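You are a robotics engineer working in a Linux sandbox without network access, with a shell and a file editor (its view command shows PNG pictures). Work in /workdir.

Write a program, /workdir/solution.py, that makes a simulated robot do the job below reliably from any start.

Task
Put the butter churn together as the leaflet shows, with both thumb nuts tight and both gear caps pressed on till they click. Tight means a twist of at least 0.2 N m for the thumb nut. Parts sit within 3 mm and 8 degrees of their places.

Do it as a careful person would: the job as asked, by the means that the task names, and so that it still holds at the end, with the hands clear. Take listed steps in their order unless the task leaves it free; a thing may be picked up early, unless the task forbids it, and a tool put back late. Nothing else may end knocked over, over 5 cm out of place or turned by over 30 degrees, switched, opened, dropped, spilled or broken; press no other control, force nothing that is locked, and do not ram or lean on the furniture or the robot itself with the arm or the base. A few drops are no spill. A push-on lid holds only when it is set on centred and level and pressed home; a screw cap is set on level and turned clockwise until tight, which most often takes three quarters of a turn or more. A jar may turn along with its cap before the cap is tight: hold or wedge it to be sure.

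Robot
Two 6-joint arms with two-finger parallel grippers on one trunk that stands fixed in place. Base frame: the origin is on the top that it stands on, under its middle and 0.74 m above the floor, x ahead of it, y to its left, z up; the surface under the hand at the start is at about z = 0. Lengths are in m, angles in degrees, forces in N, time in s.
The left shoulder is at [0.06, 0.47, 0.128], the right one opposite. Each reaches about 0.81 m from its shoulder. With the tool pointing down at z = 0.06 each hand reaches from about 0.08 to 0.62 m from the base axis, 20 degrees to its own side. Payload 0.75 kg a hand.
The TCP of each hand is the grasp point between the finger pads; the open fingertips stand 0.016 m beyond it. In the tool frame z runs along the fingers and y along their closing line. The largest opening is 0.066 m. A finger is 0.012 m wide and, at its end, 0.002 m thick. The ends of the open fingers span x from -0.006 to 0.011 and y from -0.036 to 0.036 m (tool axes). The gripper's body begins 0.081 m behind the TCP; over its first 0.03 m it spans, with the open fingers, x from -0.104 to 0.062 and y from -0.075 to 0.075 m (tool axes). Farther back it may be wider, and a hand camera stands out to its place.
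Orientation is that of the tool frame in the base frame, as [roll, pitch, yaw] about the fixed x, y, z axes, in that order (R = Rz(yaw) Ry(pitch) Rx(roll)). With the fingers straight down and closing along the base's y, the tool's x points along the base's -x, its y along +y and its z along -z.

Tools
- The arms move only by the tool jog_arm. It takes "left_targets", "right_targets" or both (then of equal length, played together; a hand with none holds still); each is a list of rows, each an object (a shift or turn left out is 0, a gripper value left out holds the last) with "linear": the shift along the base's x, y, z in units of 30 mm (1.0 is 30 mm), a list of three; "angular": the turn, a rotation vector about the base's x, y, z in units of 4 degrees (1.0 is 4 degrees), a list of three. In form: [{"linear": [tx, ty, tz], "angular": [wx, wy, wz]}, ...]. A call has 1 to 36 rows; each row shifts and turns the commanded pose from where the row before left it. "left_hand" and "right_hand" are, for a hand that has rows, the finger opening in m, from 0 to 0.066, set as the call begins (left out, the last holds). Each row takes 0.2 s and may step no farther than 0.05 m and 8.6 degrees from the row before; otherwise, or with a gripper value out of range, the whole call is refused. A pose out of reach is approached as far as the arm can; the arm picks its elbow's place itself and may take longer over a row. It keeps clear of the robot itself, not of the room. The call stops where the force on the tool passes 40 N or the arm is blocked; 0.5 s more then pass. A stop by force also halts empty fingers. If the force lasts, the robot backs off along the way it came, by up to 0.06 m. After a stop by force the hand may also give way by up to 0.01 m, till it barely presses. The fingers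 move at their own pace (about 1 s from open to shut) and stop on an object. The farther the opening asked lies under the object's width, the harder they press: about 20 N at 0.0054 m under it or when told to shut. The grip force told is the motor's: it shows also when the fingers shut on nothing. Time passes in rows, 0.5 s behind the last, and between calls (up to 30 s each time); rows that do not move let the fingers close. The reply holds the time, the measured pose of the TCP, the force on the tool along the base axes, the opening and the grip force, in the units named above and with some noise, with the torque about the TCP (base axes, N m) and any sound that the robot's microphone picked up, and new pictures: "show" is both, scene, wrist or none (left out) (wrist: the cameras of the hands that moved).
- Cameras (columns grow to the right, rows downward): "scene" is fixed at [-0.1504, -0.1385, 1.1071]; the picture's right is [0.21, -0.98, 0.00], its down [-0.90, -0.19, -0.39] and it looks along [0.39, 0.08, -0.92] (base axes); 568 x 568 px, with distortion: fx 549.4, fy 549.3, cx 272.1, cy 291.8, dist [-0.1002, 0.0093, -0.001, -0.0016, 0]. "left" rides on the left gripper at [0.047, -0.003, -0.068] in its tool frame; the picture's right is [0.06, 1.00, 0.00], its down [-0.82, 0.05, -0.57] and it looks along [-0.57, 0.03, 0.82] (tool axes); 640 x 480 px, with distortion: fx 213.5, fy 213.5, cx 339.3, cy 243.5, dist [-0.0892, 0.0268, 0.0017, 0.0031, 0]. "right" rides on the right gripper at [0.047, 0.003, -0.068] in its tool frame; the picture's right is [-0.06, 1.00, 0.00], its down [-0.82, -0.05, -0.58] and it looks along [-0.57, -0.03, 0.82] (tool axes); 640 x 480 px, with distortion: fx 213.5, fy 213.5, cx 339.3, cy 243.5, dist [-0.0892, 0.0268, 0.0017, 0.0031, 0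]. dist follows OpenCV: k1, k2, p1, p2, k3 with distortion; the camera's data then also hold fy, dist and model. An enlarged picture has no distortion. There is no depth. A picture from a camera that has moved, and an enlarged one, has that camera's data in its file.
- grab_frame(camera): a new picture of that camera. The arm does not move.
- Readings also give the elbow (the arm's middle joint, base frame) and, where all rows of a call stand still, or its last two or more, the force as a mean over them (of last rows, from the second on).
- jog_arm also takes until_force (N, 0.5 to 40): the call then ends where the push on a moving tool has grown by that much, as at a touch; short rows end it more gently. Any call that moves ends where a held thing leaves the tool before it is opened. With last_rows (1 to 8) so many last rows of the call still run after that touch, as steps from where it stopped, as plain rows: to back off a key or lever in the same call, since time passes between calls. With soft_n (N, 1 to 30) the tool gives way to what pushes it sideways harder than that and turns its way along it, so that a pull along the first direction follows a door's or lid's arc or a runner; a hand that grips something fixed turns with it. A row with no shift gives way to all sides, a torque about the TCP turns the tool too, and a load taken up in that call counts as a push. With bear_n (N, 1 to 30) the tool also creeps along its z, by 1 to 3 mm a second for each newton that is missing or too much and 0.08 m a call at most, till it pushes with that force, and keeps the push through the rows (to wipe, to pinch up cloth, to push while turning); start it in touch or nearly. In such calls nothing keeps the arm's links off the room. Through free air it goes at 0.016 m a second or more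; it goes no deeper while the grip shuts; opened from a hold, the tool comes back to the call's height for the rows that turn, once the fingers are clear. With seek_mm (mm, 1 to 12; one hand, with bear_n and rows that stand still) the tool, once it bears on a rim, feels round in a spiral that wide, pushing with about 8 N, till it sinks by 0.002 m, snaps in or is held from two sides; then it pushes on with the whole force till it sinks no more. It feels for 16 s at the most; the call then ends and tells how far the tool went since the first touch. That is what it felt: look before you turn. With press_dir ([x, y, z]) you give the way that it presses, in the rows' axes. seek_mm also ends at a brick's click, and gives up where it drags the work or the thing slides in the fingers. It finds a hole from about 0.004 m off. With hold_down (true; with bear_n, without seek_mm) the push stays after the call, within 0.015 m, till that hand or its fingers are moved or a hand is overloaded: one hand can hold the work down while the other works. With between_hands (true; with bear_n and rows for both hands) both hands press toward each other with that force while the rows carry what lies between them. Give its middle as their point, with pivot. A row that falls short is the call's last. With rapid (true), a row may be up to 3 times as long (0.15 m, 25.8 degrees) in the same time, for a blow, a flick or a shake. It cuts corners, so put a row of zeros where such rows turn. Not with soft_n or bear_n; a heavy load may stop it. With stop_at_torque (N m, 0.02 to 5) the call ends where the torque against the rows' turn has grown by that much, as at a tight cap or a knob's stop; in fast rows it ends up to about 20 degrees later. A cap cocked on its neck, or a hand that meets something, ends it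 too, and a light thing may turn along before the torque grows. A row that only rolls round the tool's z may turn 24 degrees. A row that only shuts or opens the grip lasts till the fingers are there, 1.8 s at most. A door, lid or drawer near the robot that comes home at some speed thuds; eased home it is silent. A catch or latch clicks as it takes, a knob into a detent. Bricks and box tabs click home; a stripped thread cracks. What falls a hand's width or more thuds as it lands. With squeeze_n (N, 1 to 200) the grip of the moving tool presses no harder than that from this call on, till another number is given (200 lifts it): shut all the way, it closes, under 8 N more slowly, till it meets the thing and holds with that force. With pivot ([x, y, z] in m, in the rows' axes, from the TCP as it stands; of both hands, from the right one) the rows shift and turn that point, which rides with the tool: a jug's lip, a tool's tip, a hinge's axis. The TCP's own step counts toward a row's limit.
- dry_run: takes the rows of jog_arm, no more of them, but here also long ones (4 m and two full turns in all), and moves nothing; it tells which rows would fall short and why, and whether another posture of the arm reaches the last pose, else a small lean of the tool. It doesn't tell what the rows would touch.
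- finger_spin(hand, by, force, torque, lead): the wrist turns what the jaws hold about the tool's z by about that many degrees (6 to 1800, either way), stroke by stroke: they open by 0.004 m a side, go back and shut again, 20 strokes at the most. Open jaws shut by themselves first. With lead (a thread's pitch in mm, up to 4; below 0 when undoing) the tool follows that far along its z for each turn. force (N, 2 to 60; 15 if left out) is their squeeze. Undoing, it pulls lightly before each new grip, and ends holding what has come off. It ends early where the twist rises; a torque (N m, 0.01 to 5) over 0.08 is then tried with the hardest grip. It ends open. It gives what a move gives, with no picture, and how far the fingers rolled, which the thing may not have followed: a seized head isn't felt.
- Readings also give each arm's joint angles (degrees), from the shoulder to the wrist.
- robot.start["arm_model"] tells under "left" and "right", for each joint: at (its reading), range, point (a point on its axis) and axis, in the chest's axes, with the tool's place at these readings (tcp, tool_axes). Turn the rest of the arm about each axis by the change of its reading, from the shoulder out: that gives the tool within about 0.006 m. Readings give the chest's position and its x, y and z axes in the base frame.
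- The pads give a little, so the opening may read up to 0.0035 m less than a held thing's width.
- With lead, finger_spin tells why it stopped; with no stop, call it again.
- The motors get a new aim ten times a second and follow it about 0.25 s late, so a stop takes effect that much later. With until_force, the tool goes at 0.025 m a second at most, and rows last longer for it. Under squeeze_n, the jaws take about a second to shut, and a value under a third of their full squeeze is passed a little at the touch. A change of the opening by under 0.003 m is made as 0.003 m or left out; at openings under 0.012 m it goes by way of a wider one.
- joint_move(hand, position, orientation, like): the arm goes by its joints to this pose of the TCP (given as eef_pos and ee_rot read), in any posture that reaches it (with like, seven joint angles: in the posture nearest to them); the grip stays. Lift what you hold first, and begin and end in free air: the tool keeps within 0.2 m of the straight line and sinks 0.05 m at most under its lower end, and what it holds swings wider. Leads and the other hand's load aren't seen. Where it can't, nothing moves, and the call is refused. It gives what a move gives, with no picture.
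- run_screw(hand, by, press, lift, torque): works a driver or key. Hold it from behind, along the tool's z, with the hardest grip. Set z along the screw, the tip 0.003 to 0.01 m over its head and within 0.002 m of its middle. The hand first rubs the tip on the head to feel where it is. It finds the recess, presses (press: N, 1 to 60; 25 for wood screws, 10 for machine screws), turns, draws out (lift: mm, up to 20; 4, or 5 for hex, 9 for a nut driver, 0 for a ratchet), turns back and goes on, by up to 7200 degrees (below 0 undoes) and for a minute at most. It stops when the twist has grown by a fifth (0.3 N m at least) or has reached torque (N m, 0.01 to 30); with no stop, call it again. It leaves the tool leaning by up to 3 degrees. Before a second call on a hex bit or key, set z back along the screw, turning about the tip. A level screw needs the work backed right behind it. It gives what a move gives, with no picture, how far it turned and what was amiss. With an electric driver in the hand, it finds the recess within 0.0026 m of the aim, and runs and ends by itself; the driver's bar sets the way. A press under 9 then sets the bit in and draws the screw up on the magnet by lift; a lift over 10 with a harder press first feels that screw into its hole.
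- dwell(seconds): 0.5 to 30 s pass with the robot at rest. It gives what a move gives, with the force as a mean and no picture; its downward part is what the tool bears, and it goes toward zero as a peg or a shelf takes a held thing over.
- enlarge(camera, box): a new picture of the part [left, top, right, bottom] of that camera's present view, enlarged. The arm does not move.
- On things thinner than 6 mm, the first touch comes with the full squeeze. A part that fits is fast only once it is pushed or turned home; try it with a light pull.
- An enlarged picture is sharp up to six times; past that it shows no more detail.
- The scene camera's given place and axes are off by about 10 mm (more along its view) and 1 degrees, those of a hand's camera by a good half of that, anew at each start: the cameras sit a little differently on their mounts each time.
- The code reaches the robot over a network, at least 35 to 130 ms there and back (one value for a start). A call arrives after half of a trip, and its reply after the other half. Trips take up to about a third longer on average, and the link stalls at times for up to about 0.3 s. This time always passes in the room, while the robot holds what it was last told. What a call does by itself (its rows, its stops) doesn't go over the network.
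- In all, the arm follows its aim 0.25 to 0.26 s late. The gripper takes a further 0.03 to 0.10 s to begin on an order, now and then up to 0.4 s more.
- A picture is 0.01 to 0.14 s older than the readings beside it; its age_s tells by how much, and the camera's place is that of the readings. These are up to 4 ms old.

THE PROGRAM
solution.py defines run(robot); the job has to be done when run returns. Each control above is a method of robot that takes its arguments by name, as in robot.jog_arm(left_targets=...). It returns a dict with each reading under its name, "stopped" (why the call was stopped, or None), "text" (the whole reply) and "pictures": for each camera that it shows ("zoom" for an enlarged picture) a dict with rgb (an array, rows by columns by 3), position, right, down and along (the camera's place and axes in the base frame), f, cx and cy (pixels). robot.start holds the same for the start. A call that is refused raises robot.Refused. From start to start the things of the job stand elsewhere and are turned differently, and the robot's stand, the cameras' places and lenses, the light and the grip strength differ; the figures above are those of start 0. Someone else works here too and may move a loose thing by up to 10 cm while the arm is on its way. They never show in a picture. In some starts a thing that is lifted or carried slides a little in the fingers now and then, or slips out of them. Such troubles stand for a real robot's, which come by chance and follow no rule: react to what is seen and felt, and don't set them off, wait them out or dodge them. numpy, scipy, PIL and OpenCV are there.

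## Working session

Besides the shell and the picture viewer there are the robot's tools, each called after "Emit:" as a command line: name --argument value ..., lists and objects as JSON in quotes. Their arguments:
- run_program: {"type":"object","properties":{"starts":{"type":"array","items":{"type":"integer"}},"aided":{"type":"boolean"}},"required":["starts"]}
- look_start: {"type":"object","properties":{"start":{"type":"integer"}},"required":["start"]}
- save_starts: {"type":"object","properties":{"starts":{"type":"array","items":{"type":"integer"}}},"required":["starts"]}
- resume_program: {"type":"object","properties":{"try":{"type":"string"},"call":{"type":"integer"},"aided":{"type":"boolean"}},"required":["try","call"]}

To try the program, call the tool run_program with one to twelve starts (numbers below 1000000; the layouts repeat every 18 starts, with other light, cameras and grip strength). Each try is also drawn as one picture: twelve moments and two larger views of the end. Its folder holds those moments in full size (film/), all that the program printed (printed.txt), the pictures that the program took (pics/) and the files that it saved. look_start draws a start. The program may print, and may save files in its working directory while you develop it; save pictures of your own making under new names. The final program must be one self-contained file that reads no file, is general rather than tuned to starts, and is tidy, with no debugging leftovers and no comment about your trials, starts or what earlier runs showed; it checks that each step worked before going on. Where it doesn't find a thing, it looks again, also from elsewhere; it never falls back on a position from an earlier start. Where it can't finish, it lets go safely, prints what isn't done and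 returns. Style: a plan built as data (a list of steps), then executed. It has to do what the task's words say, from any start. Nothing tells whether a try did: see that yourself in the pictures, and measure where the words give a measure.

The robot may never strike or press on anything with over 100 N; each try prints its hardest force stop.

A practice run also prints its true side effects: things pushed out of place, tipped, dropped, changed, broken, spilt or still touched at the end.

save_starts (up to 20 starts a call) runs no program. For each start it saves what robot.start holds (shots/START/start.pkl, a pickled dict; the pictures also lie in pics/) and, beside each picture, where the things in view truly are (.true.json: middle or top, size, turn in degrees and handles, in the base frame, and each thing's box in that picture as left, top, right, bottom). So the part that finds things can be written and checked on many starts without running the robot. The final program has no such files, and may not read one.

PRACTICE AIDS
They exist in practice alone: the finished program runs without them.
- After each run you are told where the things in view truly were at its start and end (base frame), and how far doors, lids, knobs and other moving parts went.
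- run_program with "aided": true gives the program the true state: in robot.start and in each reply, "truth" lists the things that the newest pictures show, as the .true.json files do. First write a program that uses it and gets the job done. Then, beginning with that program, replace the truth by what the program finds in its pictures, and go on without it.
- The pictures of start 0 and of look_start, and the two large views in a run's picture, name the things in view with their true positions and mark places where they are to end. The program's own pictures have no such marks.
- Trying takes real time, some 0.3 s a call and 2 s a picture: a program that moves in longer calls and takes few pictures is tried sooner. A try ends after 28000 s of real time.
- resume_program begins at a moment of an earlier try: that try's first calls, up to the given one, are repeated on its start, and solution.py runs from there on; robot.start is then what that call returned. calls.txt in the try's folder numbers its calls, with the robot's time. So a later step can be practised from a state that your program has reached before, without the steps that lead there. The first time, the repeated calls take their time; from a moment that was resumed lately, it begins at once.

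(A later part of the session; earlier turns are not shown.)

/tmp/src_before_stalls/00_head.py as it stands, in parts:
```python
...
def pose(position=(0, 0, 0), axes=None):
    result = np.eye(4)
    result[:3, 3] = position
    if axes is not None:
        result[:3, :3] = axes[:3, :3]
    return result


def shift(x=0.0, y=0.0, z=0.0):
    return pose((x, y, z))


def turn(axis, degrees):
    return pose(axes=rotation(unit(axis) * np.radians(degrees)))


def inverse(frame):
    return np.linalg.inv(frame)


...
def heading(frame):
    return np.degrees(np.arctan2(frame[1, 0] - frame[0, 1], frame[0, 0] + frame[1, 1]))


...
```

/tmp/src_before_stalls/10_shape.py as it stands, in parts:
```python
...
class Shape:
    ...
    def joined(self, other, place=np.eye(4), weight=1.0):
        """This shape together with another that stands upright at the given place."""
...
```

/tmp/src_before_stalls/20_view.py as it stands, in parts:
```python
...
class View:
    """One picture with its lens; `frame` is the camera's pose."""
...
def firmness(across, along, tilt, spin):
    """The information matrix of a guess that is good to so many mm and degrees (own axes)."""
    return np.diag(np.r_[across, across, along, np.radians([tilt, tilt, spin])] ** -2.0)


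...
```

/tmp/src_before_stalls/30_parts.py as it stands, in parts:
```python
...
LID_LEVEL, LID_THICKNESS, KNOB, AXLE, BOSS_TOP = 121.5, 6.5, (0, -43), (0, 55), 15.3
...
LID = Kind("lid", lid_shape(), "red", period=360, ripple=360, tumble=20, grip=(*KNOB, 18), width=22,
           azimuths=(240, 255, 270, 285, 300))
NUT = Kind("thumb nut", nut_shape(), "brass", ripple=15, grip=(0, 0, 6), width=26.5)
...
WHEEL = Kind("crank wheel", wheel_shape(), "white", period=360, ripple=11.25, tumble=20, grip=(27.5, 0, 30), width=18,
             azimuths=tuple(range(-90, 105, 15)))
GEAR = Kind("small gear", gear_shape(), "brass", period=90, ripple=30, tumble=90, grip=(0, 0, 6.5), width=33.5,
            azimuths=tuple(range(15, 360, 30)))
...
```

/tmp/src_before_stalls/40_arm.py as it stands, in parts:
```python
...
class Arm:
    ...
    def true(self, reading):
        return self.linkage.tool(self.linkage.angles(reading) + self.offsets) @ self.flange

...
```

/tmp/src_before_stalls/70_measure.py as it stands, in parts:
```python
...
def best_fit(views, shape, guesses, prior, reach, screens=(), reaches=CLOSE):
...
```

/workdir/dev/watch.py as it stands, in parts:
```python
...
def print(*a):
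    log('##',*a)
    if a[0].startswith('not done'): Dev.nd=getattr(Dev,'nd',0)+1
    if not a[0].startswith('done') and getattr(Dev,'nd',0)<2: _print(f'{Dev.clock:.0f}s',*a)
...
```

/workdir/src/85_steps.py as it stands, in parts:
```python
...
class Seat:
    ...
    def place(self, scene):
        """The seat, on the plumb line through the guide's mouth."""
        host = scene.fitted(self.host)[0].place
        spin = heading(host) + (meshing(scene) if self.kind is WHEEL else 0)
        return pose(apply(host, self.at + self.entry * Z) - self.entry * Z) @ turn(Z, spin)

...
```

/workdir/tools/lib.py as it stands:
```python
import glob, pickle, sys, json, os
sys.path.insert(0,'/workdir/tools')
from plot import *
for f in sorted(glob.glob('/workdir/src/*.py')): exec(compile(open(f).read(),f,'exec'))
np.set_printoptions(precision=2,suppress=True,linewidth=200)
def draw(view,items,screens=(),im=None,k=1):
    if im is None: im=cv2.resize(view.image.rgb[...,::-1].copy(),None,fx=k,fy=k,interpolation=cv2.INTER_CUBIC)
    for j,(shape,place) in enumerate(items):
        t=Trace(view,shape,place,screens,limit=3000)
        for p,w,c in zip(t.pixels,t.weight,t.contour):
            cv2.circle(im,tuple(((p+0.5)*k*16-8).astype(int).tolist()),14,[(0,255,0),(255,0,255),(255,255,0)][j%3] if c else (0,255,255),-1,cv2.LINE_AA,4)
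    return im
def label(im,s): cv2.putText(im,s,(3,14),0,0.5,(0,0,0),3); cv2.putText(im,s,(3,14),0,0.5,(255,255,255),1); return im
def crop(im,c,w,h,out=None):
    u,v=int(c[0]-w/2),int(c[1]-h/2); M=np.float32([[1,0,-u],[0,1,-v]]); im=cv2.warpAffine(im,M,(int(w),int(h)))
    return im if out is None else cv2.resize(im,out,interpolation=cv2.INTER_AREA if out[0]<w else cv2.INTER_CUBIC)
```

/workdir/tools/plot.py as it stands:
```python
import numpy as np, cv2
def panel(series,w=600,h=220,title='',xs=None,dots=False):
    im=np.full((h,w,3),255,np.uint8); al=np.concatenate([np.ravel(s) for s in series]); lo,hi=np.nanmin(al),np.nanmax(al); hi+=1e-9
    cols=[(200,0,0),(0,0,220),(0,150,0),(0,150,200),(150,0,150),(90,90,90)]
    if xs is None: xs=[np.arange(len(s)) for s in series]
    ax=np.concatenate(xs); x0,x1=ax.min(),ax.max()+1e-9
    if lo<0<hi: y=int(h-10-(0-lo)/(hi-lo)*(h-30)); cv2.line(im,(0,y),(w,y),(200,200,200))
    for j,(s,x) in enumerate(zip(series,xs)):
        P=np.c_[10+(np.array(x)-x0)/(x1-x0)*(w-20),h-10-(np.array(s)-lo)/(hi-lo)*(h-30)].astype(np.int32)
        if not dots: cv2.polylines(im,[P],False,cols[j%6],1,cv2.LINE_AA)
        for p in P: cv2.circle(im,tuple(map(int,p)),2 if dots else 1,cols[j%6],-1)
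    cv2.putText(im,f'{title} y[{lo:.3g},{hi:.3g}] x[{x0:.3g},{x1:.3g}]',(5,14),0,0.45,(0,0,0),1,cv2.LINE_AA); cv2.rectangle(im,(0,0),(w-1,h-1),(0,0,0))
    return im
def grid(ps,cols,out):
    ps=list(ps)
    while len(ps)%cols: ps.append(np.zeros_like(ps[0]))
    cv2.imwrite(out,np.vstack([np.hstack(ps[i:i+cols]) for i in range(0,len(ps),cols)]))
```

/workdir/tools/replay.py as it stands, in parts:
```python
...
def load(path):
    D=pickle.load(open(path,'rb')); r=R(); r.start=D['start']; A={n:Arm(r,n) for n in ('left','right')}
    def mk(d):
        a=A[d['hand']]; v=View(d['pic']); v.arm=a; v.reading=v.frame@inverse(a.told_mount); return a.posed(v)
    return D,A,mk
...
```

```bash
cd /workdir && sed -n 60,213p src/20_view.py; cd runs/039_start109/pics; python3 ../../../tools/mont.py /tmp/m.png 6 0.42 $(for n in 1587 1589 1601 1604 1606 1608 1610 1630 1632 1633 1638 1640 1641 1659 1661 1662 1666 1668 1680 1683 1685 1687 1689 1714 1716 1717 1721 1723 1724 1745 1747 1748; do ls ${n}_*.png; done)
```

```text
        return result

    def project(self, points):
        local = (np.asarray(points, float) - self.eye) @ self.frame[:3, :3]
        x, y = np.moveaxis(local[..., :2] / np.maximum(local[..., 2:], 1e-3), -1, 0)
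        if self.distortion.any():
            k1, k2, p1, p2, k3 = self.distortion
            square = np.minimum(x * x + y * y, 8.0)
            gain = 1 + square * (k1 + square * (k2 + square * k3))
            x, y = (x * gain + 2 * p1 * x * y + p2 * (square + 2 * x * x),
                    y * gain + 2 * p2 * x * y + p1 * (square + 2 * y * y))
        return np.stack([x, y], -1) * self.focal + self.centre

    def rays(self, pixels):
        flat = ((np.asarray(pixels, float) - self.centre) / self.focal).reshape(-1, 1, 2)
        if self.distortion.any():
            flat = cv2.undistortPointsIter(flat, np.eye(3), self.distortion, None, None, (3, 30, 1e-7))
        return unit(np.c_[flat[:, 0], np.ones(len(flat))]) @ self.frame[:3, :3].T

    def shows(self, points):
        pixels = self.project(points).round()
        inside = np.all((pixels > 3) & (pixels < np.array([self.width, self.height]) - 4), -1)
        inside &= unit(points - self.eye) @ self.frame[:3, 2] > 0.4
        columns, rows = (pixels * inside[:, None]).astype(int).T
        return inside & (self.free[rows, columns] > 0)

    def colours(self, pixels, sigma=1.0):
        grid = np.asarray(pixels, np.float32)
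        found = cv2.remap(self.image.blurred(sigma), grid.reshape(len(grid), -1, 2), None, cv2.INTER_LINEAR,
                          borderMode=cv2.BORDER_REPLICATE)
        return found.reshape(grid.shape[:-1] + (3,))

    def scale(self, point):
        """Pixels for each mm at that point."""
        ray = unit(point - self.eye)
        return np.linalg.norm(self.project(point + unit(np.cross(ray, self.frame[:3, 1]))) - self.project(point))


class Trace:
    """The model's edges in one view, and the picture's edges that lie beside them."""

    def __init__(self, view, shape, place, screens=(), limit=500):
        self.view = view
        points, tangents, outward, weight, contour = shape.outline(apply(inverse(place), view.eye))
        world = apply(place, points)
        keep = np.flatnonzero(view.shows(world))
        for screen, frame in (*view.screens, *screens):
            back = inverse(frame)
            keep = keep[~screen.hides(apply(back, world[keep]), apply(back, view.eye))]
        if len(keep) > limit:
            keep = keep[np.linspace(0, len(keep) - 1, limit).astype(int)]
        self.points, self.weight, self.contour = points[keep], weight[keep], contour[keep]
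        self.pixels = view.project(world[keep])
        self.along = unit(view.project(apply(place, self.points + 0.1 * tangents[keep])) - self.pixels)
        self.normals = self.along[:, ::-1] * [1, -1]
        out = view.project(apply(place, self.points + 0.1 * outward[keep])) - self.pixels
        self.normals *= np.where(np.sum(out * self.normals, 1) < 0, -1, 1)[:, None]
        self.offsets = self.strength = None

    @property
    def directions(self):
        """For each sample, which of an image's eight edge layers it belongs to."""
        return np.round(np.arctan2(self.normals[:, 1], self.normals[:, 0]) / np.pi * 8).astype(int) % 8

    def search(self, reach):
        """Finds the steps in colour across each edge, up to `reach` pixels to both sides."""
        pitch = max(1, int(reach / 7))
        stations = np.arange(-int(reach / pitch) - 2, int(reach / pitch) + 3) * pitch
        line = self.pixels[:, None] + stations[:, None] * self.normals[:, None]
        sigma = 0.8 * min(pitch, 3)
        profile = sum(self.view.colours(line + k * pitch * self.along[:, None], sigma) for k in (-1.5, 0, 1.5)) / 3
        slope = np.linalg.norm(profile[:, 2:] - profile[:, :-2], axis=2)
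        before, here, after = slope[:, :-2], slope[:, 1:-1], slope[:, 2:]
        peak = (here > before) & (here >= after)
        self.offsets = stations[2:-2] + pitch * peak * (after - before) / (2 * (2 * here - before - after) + 1e-6)
        contrast = here / (np.linalg.norm(profile[:, 2:-2], axis=2) + 40)
        clarity = contrast ** 2 / (contrast ** 2 + 0.05 ** 2)
        self.strength = peak * clarity * (0.75 + 0.25 * np.minimum(contrast / 0.3, 1))
        return self

    def pulls(self, place, width):
        """For each sample: how far the picture's edge lies off it, and how surely."""
        drift = np.sum((self.view.project(apply(place, self.points)) - self.pixels) * self.normals, 1)
        gaps = self.offsets - drift[:, None]
        votes = self.strength * np.exp(-0.5 * (gaps / width) ** 2)
        total = votes.sum(1)
        return np.sum(votes * gaps, 1) / (total + 1e-9), total / (total + 0.15), votes.max(1)

    def jacobian(self, place):
        base = self.view.project(apply(place, self.points))
        slopes = np.stack([np.sum((self.view.project(apply(place, self.points + 0.01 * axis)) - base)
                                  * self.normals, 1) * 100 for axis in (X, Y, Z)], 1)
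        return np.c_[slopes, np.cross(self.points, slopes)]


@dataclass
class Fit:
    place: np.ndarray
    score: float
    count: float
    information: np.ndarray


def firmness(across, along, tilt, spin):
    """The information matrix of a guess that is good to so many mm and degrees (own axes)."""
    return np.diag(np.r_[across, across, along, np.radians([tilt, tilt, spin])] ** -2.0)


def fit(views, shape, place, prior, reaches=(14, 7, 4, 3), screens=(), anchor=None):
    """Moves the shape till its edges lie on those of the pictures."""
    anchor = place if anchor is None else anchor
    score, count, information = 0.0, 0.0, np.zeros((6, 6))
    for reach in reaches:
        traces = [Trace(view, shape, place, screens) for view in views]
        traces = [trace.search(reach) for trace in traces if len(trace.points)]
        if not traces:
            return Fit(place, 0.0, 0.0, np.zeros((6, 6)))
        slopes = np.vstack([trace.jacobian(place) for trace in traces])
        weight = np.concatenate([trace.weight for trace in traces])
        for width in reach * np.array([0.5, 0.45, 0.4, 0.35, 0.3]):
            gaps, trust, best = np.hstack([trace.pulls(place, width) for trace in traces])
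            weighted = slopes.T * weight * trust / (4 * width ** 2)
            information = weighted @ slopes
            step = np.linalg.solve(information + prior, weighted @ gaps + prior @ difference(place, anchor))
            place = moved(place, step)
        count = weight.sum()
        score = weight @ best / count
    return Fit(place, score, count, information)


def slide(view, shape, place, reach, screens=(), keep=1):
    """Tries the shape at all shifts across the line of sight, up to `reach` mm; gives the best
    places, each with its score."""
    trace = Trace(view, shape, place, screens, limit=160)
    if len(trace.points) < 8:
        return []
    middle = apply(place, trace.points.mean(0))
    scale = view.scale(middle)
    pitch = int(np.clip(round(np.ptp(trace.pixels, axis=0).max() / 60), 1, 4))
    span = int(min(reach * scale, 250) / pitch) + 1
    layers = view.image.edge_layers(pitch)
    total = np.zeros((2 * span + 1, 2 * span + 1), np.float32)
    for (u, v), direction, weight in zip(np.round(trace.pixels / pitch).astype(int), trace.directions, trace.weight):
        top, left = max(span - v, 0), max(span - u, 0)
        patch = layers[direction][v - span + top:v + span + 1, u - span + left:u + span + 1]
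        total[top:top + patch.shape[0], left:left + patch.shape[1]] += weight * patch
    total /= trace.weight.sum()
    rows, columns = np.nonzero(total == cv2.dilate(total, np.ones((7, 7))))
    found = []
    for i in np.argsort(-total[rows, columns])[:keep]:
        ray = view.rays(view.project(middle) + (np.array([columns[i], rows[i]]) - span) * pitch)[0]
        offset = view.eye + ray * np.linalg.norm(middle - view.eye) - middle
        found.append((float(total[rows[i], columns[i]]), pose(offset) @ place))
    return found
```

View /tmp/m.png

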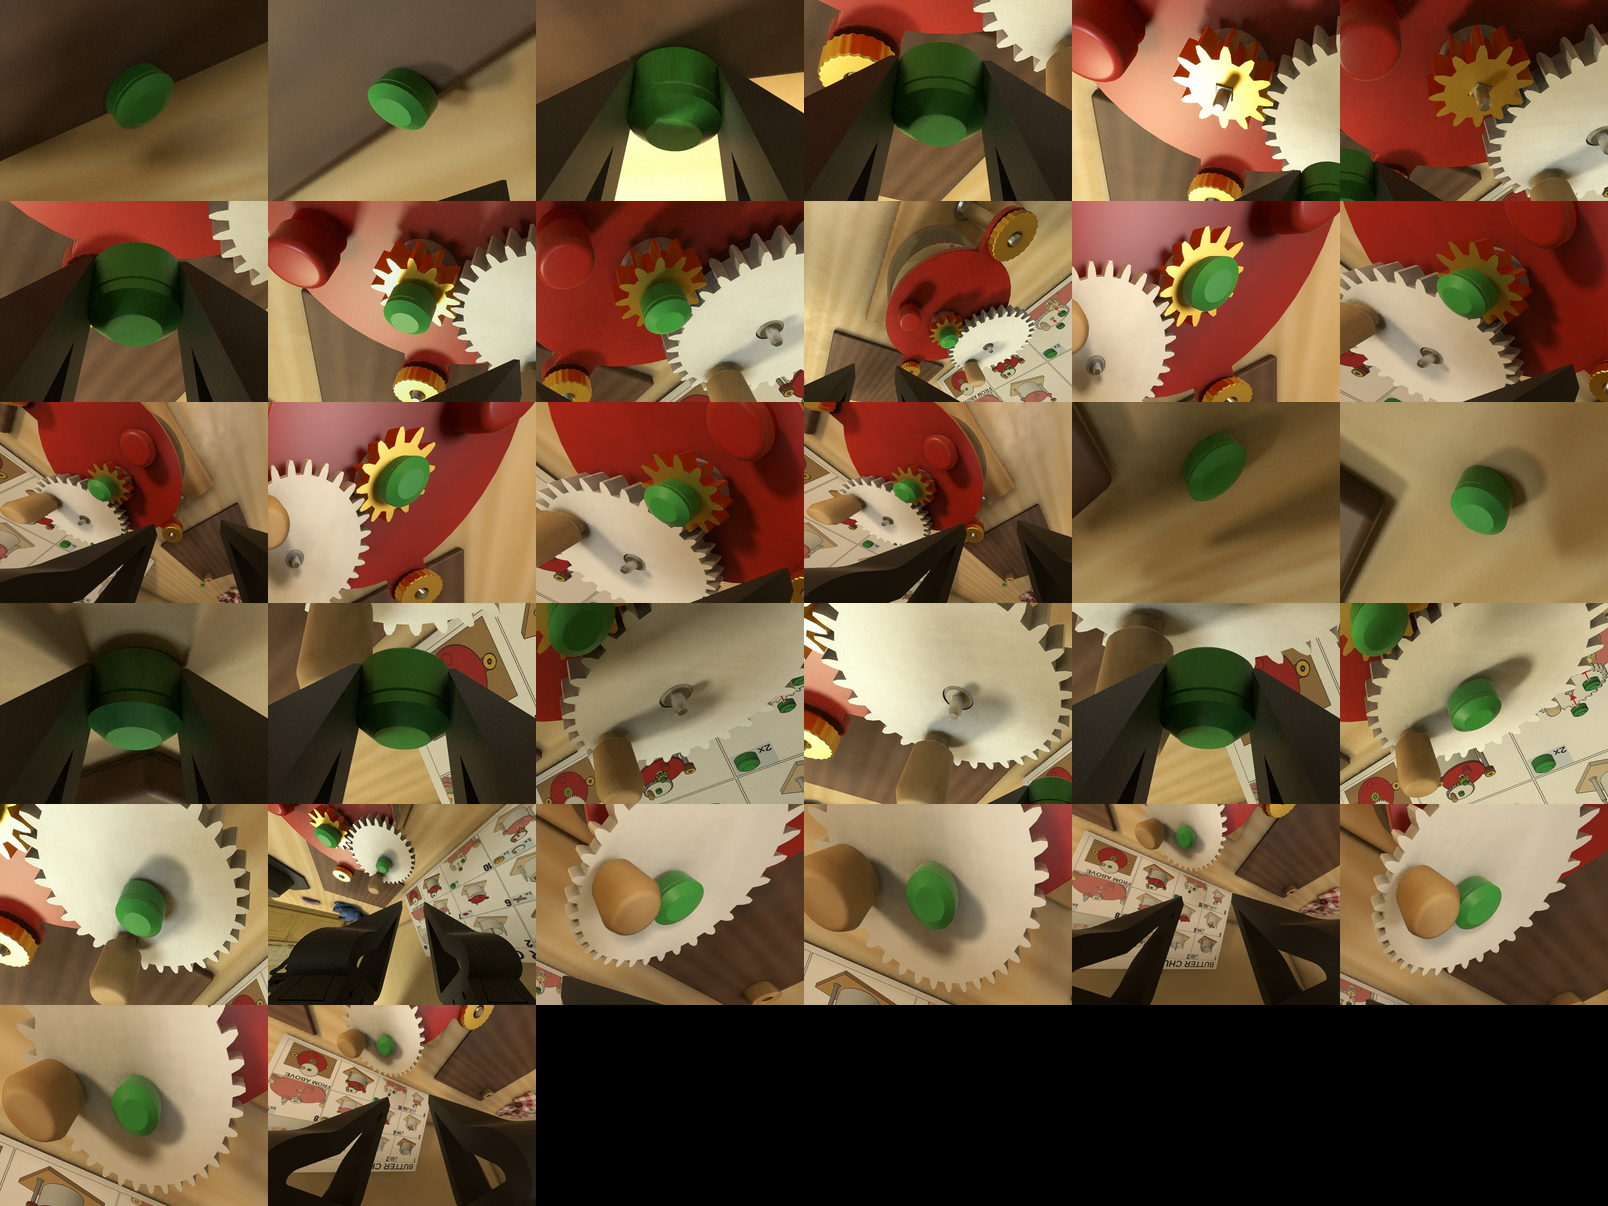

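```bash
cd /workdir && python3 - <<'E'
import json
t=json.load(open('shots/109/pics/000_scene.true.json'))
for x in (t if isinstance(t,list) else t.get('things',t)): print(x)
E
ls runs/039_start109/pics | grep png | sed 's/_.*//' | sort -n | tail -50 | head -20| tr '\n' ' '
```

```text
{'name': 'churn stand', 'centre': [0.325, -0.051, 0.072], 'size': [0.2, 0.14, 0.144], 'yaw': -86.0, 'tilt': 0, 'foot_top_z': [0.0, 0.144], 'box': [260, 234, 357, 317]}
{'name': 'dasher shaft', 'centre': [0.413, 0.32, 0.081], 'size': [0.021, 0.021, 0.13], 'yaw': -90.0, 'tilt': 0, 'foot_top_z': [0.016, 0.146], 'box': [146, 299, 155, 315]}
{'name': 'churn paddle', 'centre': [0.278, 0.298, 0.023], 'size': [0.092, 0.092, 0.022], 'yaw': -90.0, 'tilt': 0, 'foot_top_z': [0.012, 0.034], 'box': [173, 339, 209, 375]}
{'name': 'churn paddle', 'centre': [0.205, 0.177, 0.02], 'size': [0.092, 0.092, 0.022], 'yaw': 67.0, 'tilt': 13, 'foot_top_z': [-0.004, 0.045], 'box': [231, 339, 270, 379]}
{'name': 'paddle spacer', 'centre': [0.328, 0.094, 0.012], 'size': [0.024, 0.023, 0.014], 'yaw': 2.0, 'tilt': 40, 'foot_top_z': [0.0, 0.025], 'box': [251, 294, 262, 305]}
{'name': 'churn lid', 'centre': [0.419, -0.336, 0.031], 'size': [0.183, 0.126, 0.038], 'yaw': -89.0, 'tilt': 0, 'foot_top_z': [0.012, 0.05], 'box': [361, 167, 416, 200]}
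{'name': 'shaft bushing', 'centre': [0.387, 0.246, 0.02], 'size': [0.025, 0.025, 0.016], 'yaw': 159.0, 'tilt': 0, 'foot_top_z': [0.012, 0.028], 'box': [184, 306, 195, 313]}
{'name': 'small gear', 'centre': [0.451, -0.054, 0.006], 'size': [0.034, 0.034, 0.012], 'yaw': 40.0, 'tilt': 0, 'foot_top_z': [0.0, 0.012], 'box': [277, 225, 291, 239]}
{'name': 'crank wheel', 'centre': [0.219, -0.491, 0.031], 'size': [0.084, 0.084, 0.046], 'yaw': -148.0, 'tilt': 12, 'foot_top_z': [-0.003, 0.066]}
{'name': 'gear cap', 'centre': [0.477, 0.396, 0.007], 'size': [0.017, 0.017, 0.014], 'yaw': 162.0, 'tilt': 0, 'foot_top_z': [0.0, 0.014], 'box': [116, 304, 124, 312]}
{'name': 'thumb nut', 'centre': [0.34, -0.215, 0.019], 'size': [0.027, 0.026, 0.014], 'yaw': 81.0, 'tilt': 0, 'foot_top_z': [0.012, 0.026], 'box': [358, 235, 367, 242]}
{'name': 'gear cap', 'centre': [0.452, 0.269, 0.019], 'size': [0.017, 0.017, 0.014], 'yaw': 93.0, 'tilt': 0, 'foot_top_z': [0.012, 0.026]}
{'name': 'thumb nut', 'centre': [0.36, -0.484, 0.007], 'size': [0.027, 0.026, 0.014], 'yaw': 39.0, 'tilt': 0, 'foot_top_z': [0.0, 0.014], 'box': [439, 179, 450, 190]}
{'name': 'dasher board', 'centre': [0.338, 0.235, 0.018], 'size': [0.26, 0.24, 0.036], 'yaw': -90.0, 'tilt': 0, 'foot_top_z': [0.0, 0.036], 'box': [134, 262, 274, 394]}
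{'name': 'lid board', 'centre': [0.355, -0.338, 0.006], 'size': [0.26, 0.28, 0.012], 'yaw': -89.0, 'tilt': 0, 'foot_top_z': [0.0, 0.012], 'box': [333, 147, 463, 281]}
{'name': 'churn leaflet', 'centre': [0.621, -0.059, 0.133], 'size': [0.42, 0.193, 0.265], 'yaw': -92.0, 'tilt': 0, 'foot_top_z': [0.0, 0.265], 'box': [152, 70, 342, 243]}
1208 1210 1211 1351 1353 1500 1503 1523 1525 1541 1544 1546 1548 1550 1576 1580 1582 1583 1587 1589 
```

```bash
cd /workdir && cat > /tmp/wh.py <<'E'
import sys; sys.path.insert(0,'/workdir/tools')
from lib import *
import PIL.Image as PI
def load(n):
    f=glob.glob(f'/workdir/runs/039_start109/pics/{n}_*.png')[0]
    d=json.load(open(f[:-3]+'json')); d['rgb']=np.array(PI.open(f).convert('RGB')); return View(d)
stand=pose((325,-51,0))@turn(Z,-86)
lid=stand@shift(z=LID_LEVEL)
ims=[]
for n in (1580,1582,1583,1606,1608,1630,1632,1633,1638,1640,1641,1659,1661,1662,1685,1687,1714,1716,1717,1721,1723,1724,1745,1747,1748):
    v=load(n)
    wheel=lid@pose((*AXLE,BOSS_TOP))
    w=best_fit([v],WHEEL.shape,[wheel@turn(Z,s) for s in range(-12,17,4)],firmness(10,10,4,4),35)
    w=best_fit([v],WHEEL.shape,[w.place@turn(Z,s) for s in (-11.25,-4,0,4,11.25)],firmness(5,5,3,4),3)
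    # lid relative to the wheel
    g=[w.place@turn(Z,s)@pose((-AXLE[0],-AXLE[1],-BOSS_TOP)) for s in range(-16,13,2)]
    shape=LID.shape.joined(NUT.shape,pose((78,0,5.7))).joined(NUT.shape,pose((-78,0,5.7))).joined(GEAR.shape,pose((0,0,13.1)))
    l=best_fit([v],LID.shape,g,firmness(0.5,0.5,0.5,4),0,[(WHEEL.shape,w.place)])
    print(n,round(w.score,2),round(l.score,2),int(l.count),'wheel in lid',round(heading(inverse(l.place)@w.place),1),'abs',round(heading(w.place)+86,1))
    ims.append(label(cv2.resize(draw(v,[(WHEEL.shape,w.place),(LID.shape,l.place)]),(400,300)),str(n)))
while len(ims)%5: ims.append(ims[0]*0)
cv2.imwrite('/tmp/m.png',np.vstack([np.hstack(ims[i:i+5]) for i in range(0,len(ims),5)]))
E
python3 /tmp/wh.py
```

```text
1580 0.77 0.5 159 wheel in lid -2.1 abs -2.0
1582 0.54 0.5 149 wheel in lid -2.0 abs -1.6
1583 0.57 0.4 279 wheel in lid -2.0 abs -1.6
1606 0.77 0.35 151 wheel in lid -13.0 abs -13.8
1608 0.74 0.31 176 wheel in lid -2.5 abs -2.5
1630 0.76 0.35 163 wheel in lid -13.5 abs -14.1
1632 0.69 0.38 204 wheel in lid -2.8 abs -2.7
1633 0.78 0.5 357 wheel in lid -2.3 abs -2.8
1638 0.76 0.45 211 wheel in lid 8.8 abs 9.2
1640 0.65 0.38 141 wheel in lid -13.8 abs -13.5
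1641 0.58 0.45 263 wheel in lid -2.1 abs -2.2
1659 0.71 0.45 229 wheel in lid 8.7 abs 9.3
1661 0.69 0.4 142 wheel in lid -13.9 abs -13.6
1662 0.61 0.46 268 wheel in lid -2.4 abs -2.2
1685 0.54 0.55 52 wheel in lid -2.3 abs -2.5
1687 0.76 0.48 56 wheel in lid 16.0 abs -2.6
1714 0.54 0.18 55 wheel in lid -3.3 abs -2.5
1716 0.66 0.2 113 wheel in lid -2.2 abs -2.6
1717 0.76 0.39 198 wheel in lid -2.5 abs -2.7
1721 0.61 0.78 6 wheel in lid 0.0 abs -0.8
1723 0.53 0.08 64 wheel in lid 9.5 abs 11.0
1724 0.59 0.25 95 wheel in lid 9.6 abs 11.0
1745 0.63 0.69 12 wheel in lid 1.4 abs -0.8
1747 0.54 0.1 60 wheel in lid 9.0 abs 10.9
1748 0.6 0.22 112 wheel in lid 9.5 abs 10.9
```

View /tmp/m.png

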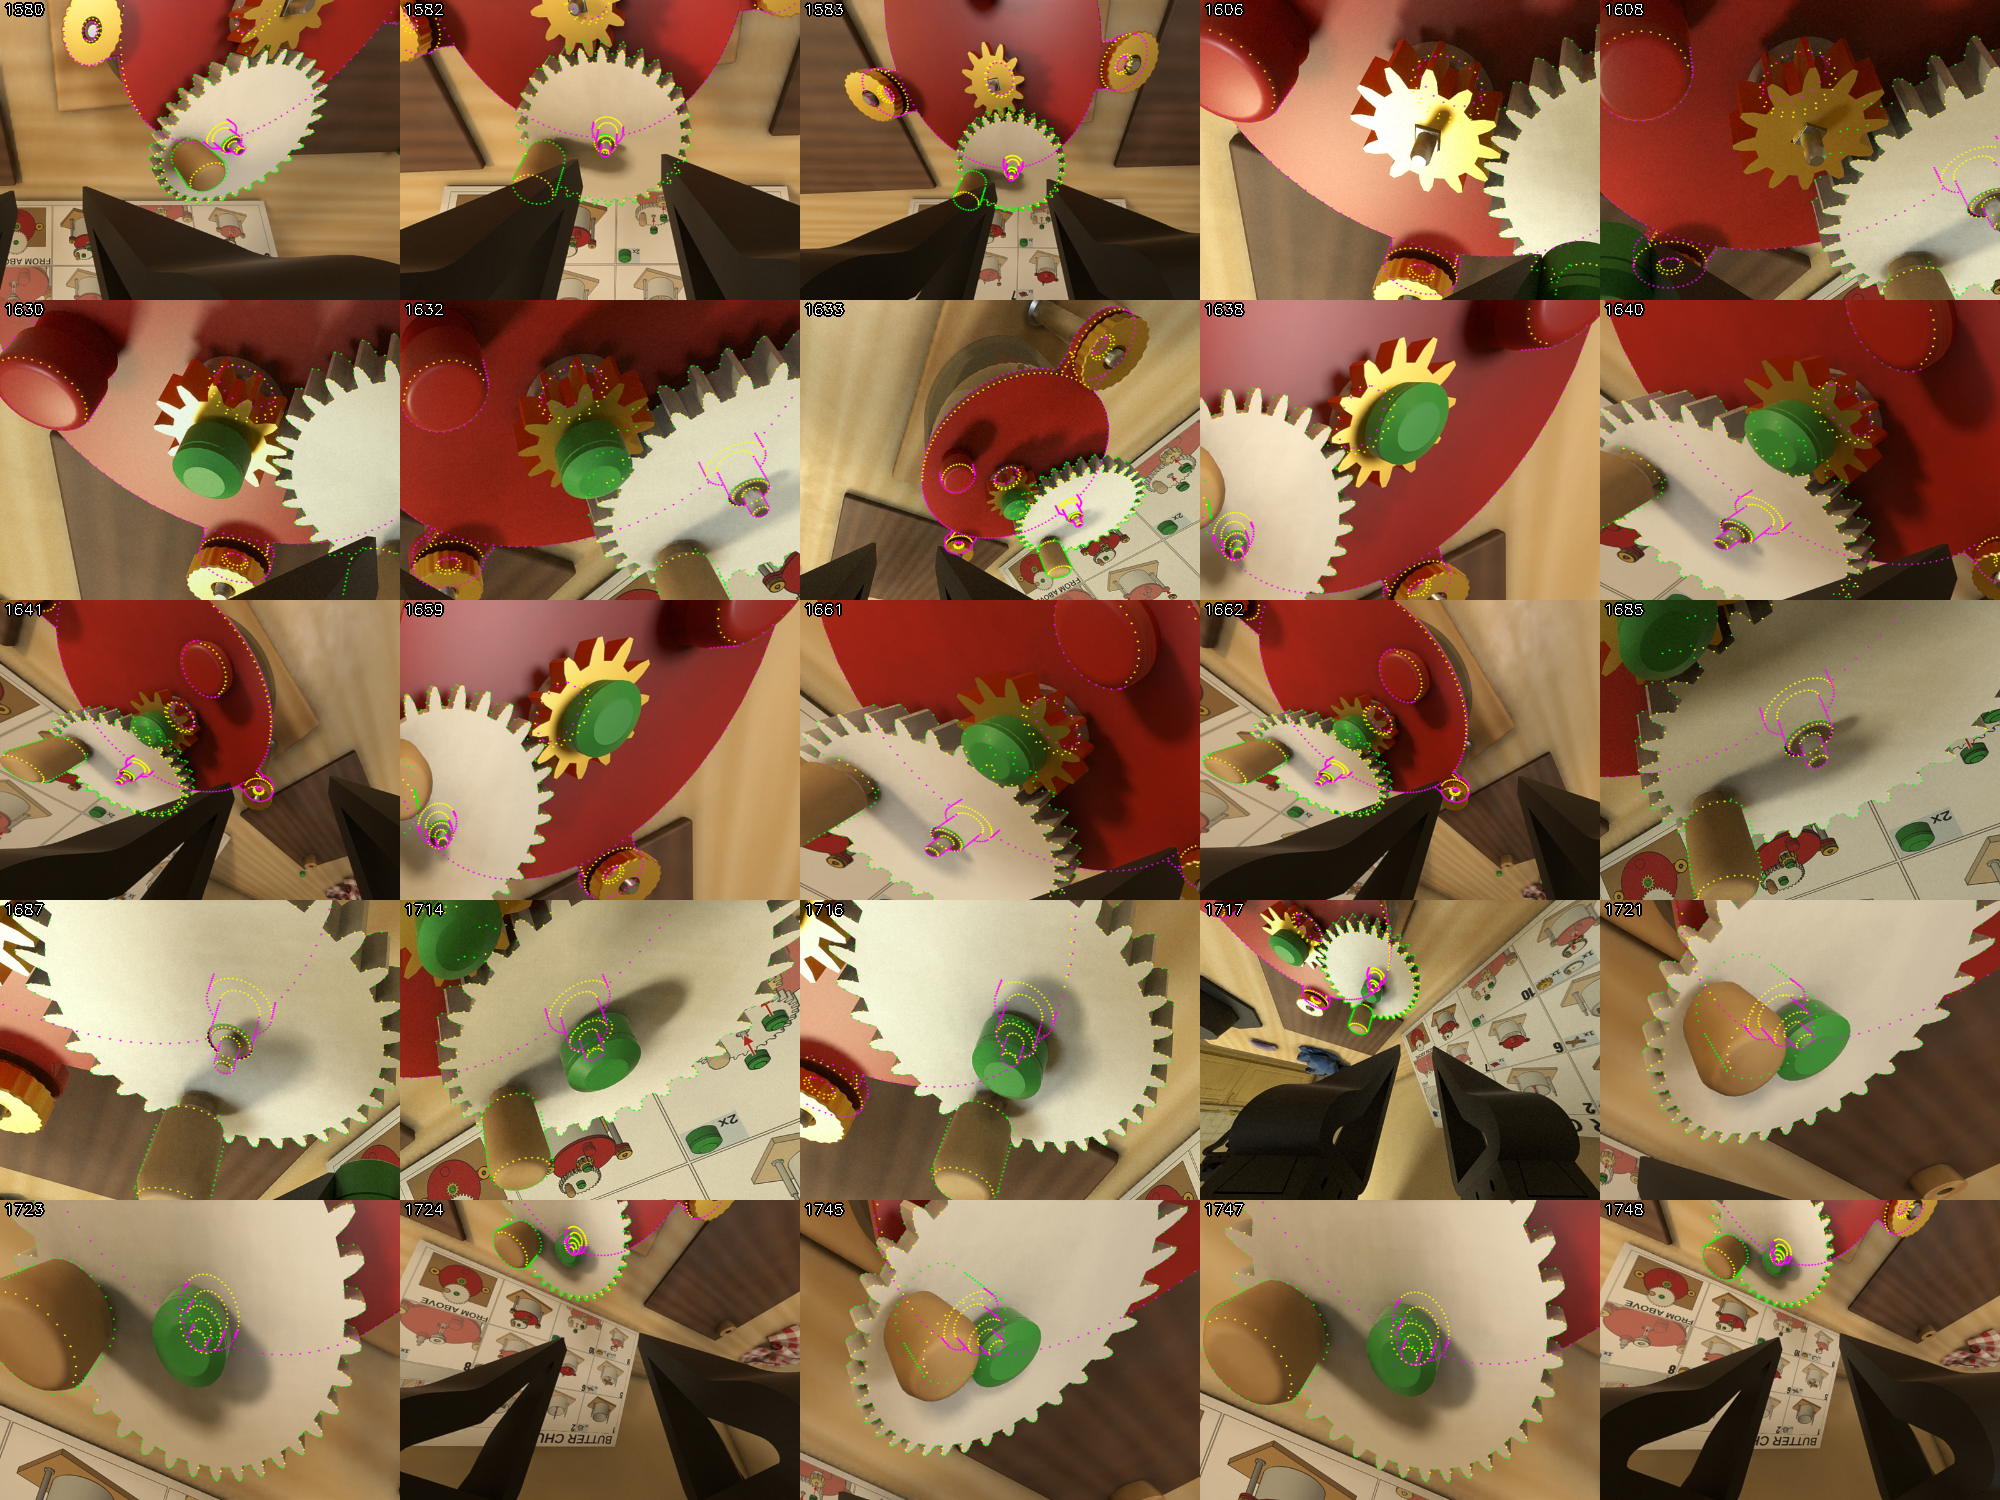

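```bash
cd /workdir && for n in 1689 1714 1716 1717 1721 1723 1724 1745; do echo $n $(cat runs/039_start109/pics/${n}_*.json); done; sed -n 1700,1790p runs/039_start109/calls.txt | tr '\n' ';'; echo; cat dev/harness.py dev/watch.py dev/resume.py
```

```text
1689 {"position": [0.3406, 0.019, 0.2298], "right": [0.8004, 0.5971, -0.0549], "down": [0.3179, -0.3449, 0.8832], "along": [0.5084, -0.7242, -0.4658], "f": 1262.2, "cx": 361.9, "cy": 297.3, "age_s": 0.017}
1714 {"position": [0.2823, -0.0301, 0.2593], "right": [0.8085, 0.5865, -0.05], "down": [0.3018, -0.34, 0.8907], "along": [0.5054, -0.7351, -0.4518], "f": 643.7, "cx": -110.5, "cy": 569.1, "age_s": 0.028}
1716 {"position": [0.376, 0.0402, 0.2619], "right": [0.8007, 0.5959, -0.061], "down": [0.3151, -0.3324, 0.8889], "along": [0.5095, -0.731, -0.454], "f": 702.2, "cx": 600.0, "cy": 627.0, "age_s": 0.021}
1717 {"position": [0.376, 0.0402, 0.2619], "right": [0.8007, 0.5959, -0.061], "down": [0.3151, -0.3324, 0.889], "along": [0.5095, -0.731, -0.4539], "f": 206.5, "cx": 352.5, "cy": 256.3, "age_s": 0.038}
1721 {"position": [0.3711, -0.128, 0.2515], "right": [-0.4365, 0.8988, 0.0401], "down": [0.5534, 0.2331, 0.7996], "along": [0.7094, 0.3712, -0.5992], "f": 485.7, "cx": -52.1, "cy": 512.9, "age_s": 0.03}
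1723 {"position": [0.3375, -0.0425, 0.2722], "right": [-0.4405, 0.8965, 0.0468], "down": [0.5267, 0.2159, 0.8222], "along": [0.7271, 0.3867, -0.5673], "f": 575.0, "cx": 480.5, "cy": 714.7, "age_s": 0.034}
1724 {"position": [0.3375, -0.0425, 0.2722], "right": [-0.4405, 0.8965, 0.0467], "down": [0.5266, 0.2159, 0.8222], "along": [0.7271, 0.3867, -0.5673], "f": 206.7, "cx": 332.9, "cy": 256.3, "age_s": 0.027}
1745 {"position": [0.3721, -0.1269, 0.2584], "right": [-0.4348, 0.8982, 0.066], "down": [0.5506, 0.207, 0.8087], "along": [0.7126, 0.3879, -0.5845], "f": 482.6, "cx": -24.8, "cy": 567.2, "age_s": 0.015}

import pickle, os, sys, time
np.set_printoptions(precision=2,suppress=True,linewidth=200)
START=int(os.getcwd().split('start')[-1].split('_')[0]) if 'start' in os.getcwd() else -1
DEG=np.array([1,1,1,57.3,57.3,57.3])
class Dev: calls=0; clock=0; n=0; truth={}; shots=[]; base=0
_log=open('log.txt','w',buffering=1) if START>=0 else sys.stdout
_print=print
def log(*a): _print(f'[{Dev.calls} {Dev.clock:.0f}s]',*a,file=_log)
class Proxy:
    def __init__(s,robot): s.r=robot; s.start=robot.start; s.Refused=robot.Refused; s.seen(robot.start)
    def seen(s,r):
        if 'clock' in r: Dev.clock=r['clock']
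        if 'left_grip_force' in r: Dev.last=r
        if r.get('truth'): Dev.truth=r['truth']
    def __getattr__(s,name):
        def call(**k):
            Dev.calls+=1; r=getattr(s.r,name)(**k); s.seen(r)
            extra=[l for l in r['text'].split('\n') if not l.startswith(('clock','left_','right_','chest','truth')) and 'allow a turn' not in l and 'stops so far' not in l and l]
            if 'torque grew' not in (r['stopped'] or '') and (r['stopped'] or (extra and name not in ('enlarge','grab_frame','dry_run'))): log('  >>',name,r['stopped'],' | '.join(extra)[:200])
            return r
        return call
def draw(view,items,screens=(),k=1):
    im=np.ascontiguousarray(view.image.rgb[...,::-1]).copy()
    for j,(shape,place) in enumerate(items):
        t=Trace(view,shape,place,screens,limit=400)
        for p,c in zip(t.pixels,t.contour): cv2.circle(im,tuple((p*16).astype(int).tolist()),14,[(0,255,0),(255,0,255),(255,255,0)][j%3] if c else (0,255,255),-1,cv2.LINE_AA,4)
    return im
def snap(tag,view,items=(),screens=()):
    if START<0: return
    os.makedirs('dbg',exist_ok=True); Dev.n+=1; im=draw(view,items,screens); name=f'{Dev.n:03d}_{Dev.calls}_{tag}'.replace(' ','-')
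    cv2.putText(im,name,(3,18),0,0.6,(0,0,0),3); cv2.putText(im,name,(3,18),0,0.6,(255,255,255),1); cv2.imwrite(f'dbg/{name}.jpg',im)
    pic=dict(png=cv2.imencode('.png',view.image.rgb)[1],f=view.focal[0],fy=view.focal[1],cx=view.centre[0],cy=view.centre[1],dist=view.distortion)
    arm=getattr(view,'arm',None)
    pickle.dump(dict(tag=tag,pic=pic,frame=view.frame,tool=getattr(view,'tool',None),opening=arm.opening if arm else None,places=[p for _,p in items]),open(f'dbg/{name}.pkl','wb'))
def scene_snap(robot,tag,point,radius=60):
    v=View(robot.start['pictures']['scene']) if 'scene' in robot.start.get('pictures',{}) else View(robot.grab_frame(camera='scene')['pictures']['scene'])
    c=v.project(point); h=max(radius*v.scale(point),45); c=np.clip(c,h,567-h)
    snap(tag,View(robot.enlarge(camera='scene',box=np.r_[c-h,c+h].astype(int).tolist())['pictures']['zoom']))
SEATS=[s.seat for s in PLAN]; FULL=list(PLAN)
KINDS={k.name:k for k in list(globals().values()) if isinstance(k,Kind)}
class Packer(pickle.Pickler):
    def persistent_id(s,o):
        if isinstance(o,Kind): return 'K'+o.name
        if isinstance(o,Proxy): return 'R'
        if isinstance(o,Seat): return 'S%d'%SEATS.index(o)
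        if isinstance(o,type) and o.__name__ in globals() and globals()[o.__name__] is o and o.__module__==Thing.__module__: return 'C'+o.__name__
def checkpoint(scene,tag):
    Packer(open(f'state_{tag}.pkl','wb')).dump((scene,Dev.calls)); log('CHECKPOINT',tag,'call',Dev.calls)
def restore(robot,path):
    class U(pickle.Unpickler):
        def persistent_load(s,k): return robot if k=='R' else KINDS[k[1:]] if k[0]=='K' else SEATS[int(k[1:])] if k[0]=='S' else globals()[k[1:]]
    scene,Dev.calls=U(open(path,"rb")).load()
    return scene
NAMES={'dasher shaft':SHAFT,'churn paddle':PADDLE,'paddle spacer':SPACER,'churn lid':LID,'thumb nut':NUT,'shaft bushing':BUSHING,'crank wheel':WHEEL,'small gear':GEAR,'gear cap':CAP}
def true_place(t): return shift(*(1e3*np.array(t['centre'][:2])),1e3*t['foot_top_z'][0])@turn(Z,t['yaw'])
def _wrap(name,after,before=None):
    f=globals()[name]
    def g(*a,**k):
        if before: before(*a,**k)
        t=time.process_time(); r=f(*a,**k); after(r,time.process_time()-t,*a,**k); return r
    globals()[name]=g
def _nm(shape): return next((k.name for k in KINDS.values() if k.shape is shape),'churn')
Dev.fits=[]
def _bf(r,t,views,shape,guesses,prior,reach,screens=(),reaches=None):
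    who=sys._getframe(2).f_code.co_name
    if who!='find_pose': Dev.fits.append((r,views,shape,screens,guesses[0]))
    if who in ('measure_churn','measure_fitted','pinch_nut','find_stand'):
        who=who.replace('measure_','')
        log(f'  fit {who} {_nm(shape)} s={r.score:.2f} n={r.count:.0f} d=',(difference(guesses[0],r.place)*DEG).round(1),'at',r.place[:3,3].round(1),f'yaw {heading(r.place):.0f} tilt {angle_between(r.place[:3,2],Z):.1f}')
        for v in views[:3]: snap(f'{who} {_nm(shape)}',v,[(shape,r.place)],screens)
_wrap('best_fit',_bf)
_wrap('find_pose',lambda r,t,views,kind,guesses,reach,screens,rating: Dev.fits.append((r,views,kind.shape,screens,guesses[0])))
_wrap('square_up',lambda r,t,scene,arm: log('  SQUARE load yaw %.1f'%wrapped(heading(arm.tool@arm.load.grip)-heading(scene.things[0].place),90),'F',arm.force),lambda scene,arm: log('  square? shaft %.1f load %.1f'%tuple(wrapped(heading(p)-heading(scene.things[0].place),90) for p in (scene.fitted(SHAFT)[0].place,arm.tool@arm.load.grip))))
def truth_of(kind,point):
    c=[t for t in Dev.truth or [] if NAMES.get(t['name']) is kind]
    if not c: return ''
    t=min(c,key=lambda t:np.linalg.norm(1e3*np.array(t['centre'])-point)); return f"TRUE {(1e3*np.array(t['centre'])).round()} foot {1e3*t['foot_top_z'][0]:.0f} yaw {t['yaw']:.0f} tilt {t['tilt']}"
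def _guard(name,report):
    f=globals()[name]
    def g(*a,**k):
        Dev.fits=[]; t=time.process_time()
        try: return f(*a,**k)
        finally:
            if Dev.fits: report(time.process_time()-t,*a,**k)
    globals()[name]=g
def _best(kind,tag,t,more=''):
    own=[f for f in Dev.fits if f[2] is kind.shape]; r,views,shape,screens,_=max(own,key=lambda f:merit(f[0])); mid=apply(r.place,kind.middle)
    rest=' '.join(f'{_nm(f[2])[-4:]}:{f[0].score:.2f}' for f in Dev.fits)
    log(f'  {tag} {kind.name} s={r.score:.2f} n={r.count:.0f} d=',(difference(own[0][4],r.place)*DEG).round(1),'mid',mid.round(1),f'yaw {heading(r.place):.0f} tilt {angle_between(r.place[:3,2],Z):.0f}',more,truth_of(kind,mid),f'[{rest}] {t:.1f}s')
    for v in views: snap(f'{tag} {kind.name}',v,[(shape,r.place)],screens)
_guard('measure_loose',lambda t,scene,arm,thing,base:_best(thing.kind,'loose',t))
_guard('measure_load',lambda t,arm:arm.load and _best(arm.load.kind,'load',t,f'open {arm.opening:.1f} grip {Dev.last[arm.name+"_grip_force"]}'))
def state(arm,goal): return 'off',(arm.tool[:3,3]-goal[:3,3]).round(1),'F',arm.force,'rot',(np.degrees(rotation_vector(arm.tool[:3,:3]@goal[:3,:3].T))).round(1),'open %.1f'%arm.opening
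def way_text(w,thing):
    if w.arm is None: return 'none'
    t=thing.place@inverse(w.grip); e=w.end@inverse(w.grip)
    return f'{"" if w.direct else "FERRY "}{w.arm.name} cost {w.cost:.1f} jaws {w.jaws:.0f} pick az {heading(t@turn(Y,180)):.0f} slant {slant(t):.0f} slack {w.arm.slack(t):.0f} | end az {heading(e@turn(Y,180)):.0f} slant {slant(e):.0f} slack {w.arm.slack(e):.0f} at {w.end[:3,3].round()}'
def _meth(cls,name,after):
    f=getattr(cls,name)
    def g(s,*a,**k):
        n=Dev.calls; t=time.process_time(); r=f(s,*a,**k); Dev.dt=time.process_time()-t; after(s,r,Dev.calls-n,*a,**k); return r
    setattr(cls,name,g)
_meth(Planner,'plan',lambda s,r,n,seat: log('  WAY',s.kind.name,s.thing.middle.round(),way_text(r,s.thing),'%.1fs'%Dev.dt))
_meth(Descent,'approach',lambda s,r,n,h,w: log(f'  approach {h:.1f} in {n}:',*state(s.arm,s.goal)))
_meth(Descent,'sink',lambda s,r,n,h,*a,**k: log(f'  sink {h:.1f} {r} in {n}:',*state(s.arm,s.goal),'behind %.1f'%s.behind))
_meth(Descent,'wiggle',lambda s,r,n,p,d: log(f'  WIGGLE {d}:',*state(s.arm,s.goal),'behind %.1f'%s.behind))
_meth(Descent,'step',lambda s,r,n,d,*a: getattr(Dev,'verbose',0) and log(f'     {d:.1f}',*state(s.arm,s.goal),'behind %.1f'%s.behind))
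_meth(Arm,'settle',lambda s,r,n,goal,w: log(f'  settle in {n}:',*state(s,goal)))
_meth(Arm,'roll',lambda s,r,n,deg,*a,**k: deg>0 and log(f'  stroke {deg:.0f} asked {k.get("stop_at_torque")} stopped {r} spin {s.spin:.0f} F',s.force,'T',Dev.last[s.name+'_wrist_torque'],'open %.1f'%s.opening,Dev.last[s.name+"_grip_force"],truth_of(NUT,s.tool[:3,3])))
_meth(Arm,'hold',lambda s,r,n,rows,**k: 'bear_n' in k and log('  bear',k['bear_n'],s.tool[:3,3].round(1),'F',s.force))
_wrap('inspect',lambda r,t,scene,arm,seat,thing: log(f'  INSPECT {thing.kind.name} height {r[0]:.1f} miss',(r[1][:3,3]-seat.place(scene)[:3,3]).round(1),truth_of(thing.kind,thing.middle),truth_of(STAND,thing.middle)))
_wrap('locate_camera',lambda r,t,arm: log('  fingers',arm.name,round(arm.mount_score,2)))
_wrap('calibrate',lambda r,t,arms,views: log('  calib %.2f'%r[1],[a.offsets.round(1) for a in arms],'%.0fs'%t))
def _st(r,t,scene,views,wanted):
    log('  things',' | '.join(f'{th.kind.name[-5:]} {th.middle.round()}' for th in scene.things),'%.0fs'%t)
    if START>=0:
        q=r[0][0].cues; c=r[0][0]; im=np.dstack([q['blue']+q['white'],q['green']+q['white']+q['brass']*.7,q['red']+q['white']+q['brass']])+q['wood'][...,None]*.5; im=np.clip(im*255,0,255).astype(np.uint8)
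        for th in scene.things: cv2.circle(im,tuple(int(x) for x in ((th.middle[:2]-c.low)/c.pitch)[::-1]),int(th.kind.radius/2)+4,(0,255,255),1)
        cv2.imwrite(f'chart{scene.surveys}.png',im[::-1,::-1])
def _st0(scene,views,wanted):
    if START>=0: Packer(open(f'survey{scene.surveys}.pkl','wb')).dump((scene,[(copy_view(v)) for v in views],wanted))
def copy_view(v): return v
_wrap('study',_st,_st0)
def _action(i,step):
    f=step.action
    def g(scene,seat):
        log(f'STEP {i} {step.words}'); f(scene,seat)
        if START>=0: checkpoint(scene,str(i))
    step.action=g
for _i,_s in enumerate(PLAN): _action(_i,_s)
def print(*a):
    log('##',*a)
    if a[0].startswith('not done'): Dev.nd=getattr(Dev,'nd',0)+1
    if not a[0].startswith('done') and getattr(Dev,'nd',0)<2: _print(f'{Dev.clock:.0f}s',*a)
NAMES['churn stand']=STAND
def run(robot):
    def show(r): _print({k:r[k] for k in r if k.startswith('right_') and 'elbow' not in k})
    show(robot.start)
    for i in range(3):
        r=robot.jog_arm(right_targets=[{"linear":[0,0,-0.2],"angular":[0,0,0]}]); show(r)
    _print(r['text'][-400:])
    r=robot.dwell(seconds=2); show(r)
    robot.grab_frame(camera='right'); robot.enlarge(camera='scene',box=[60,240,260,440])
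```

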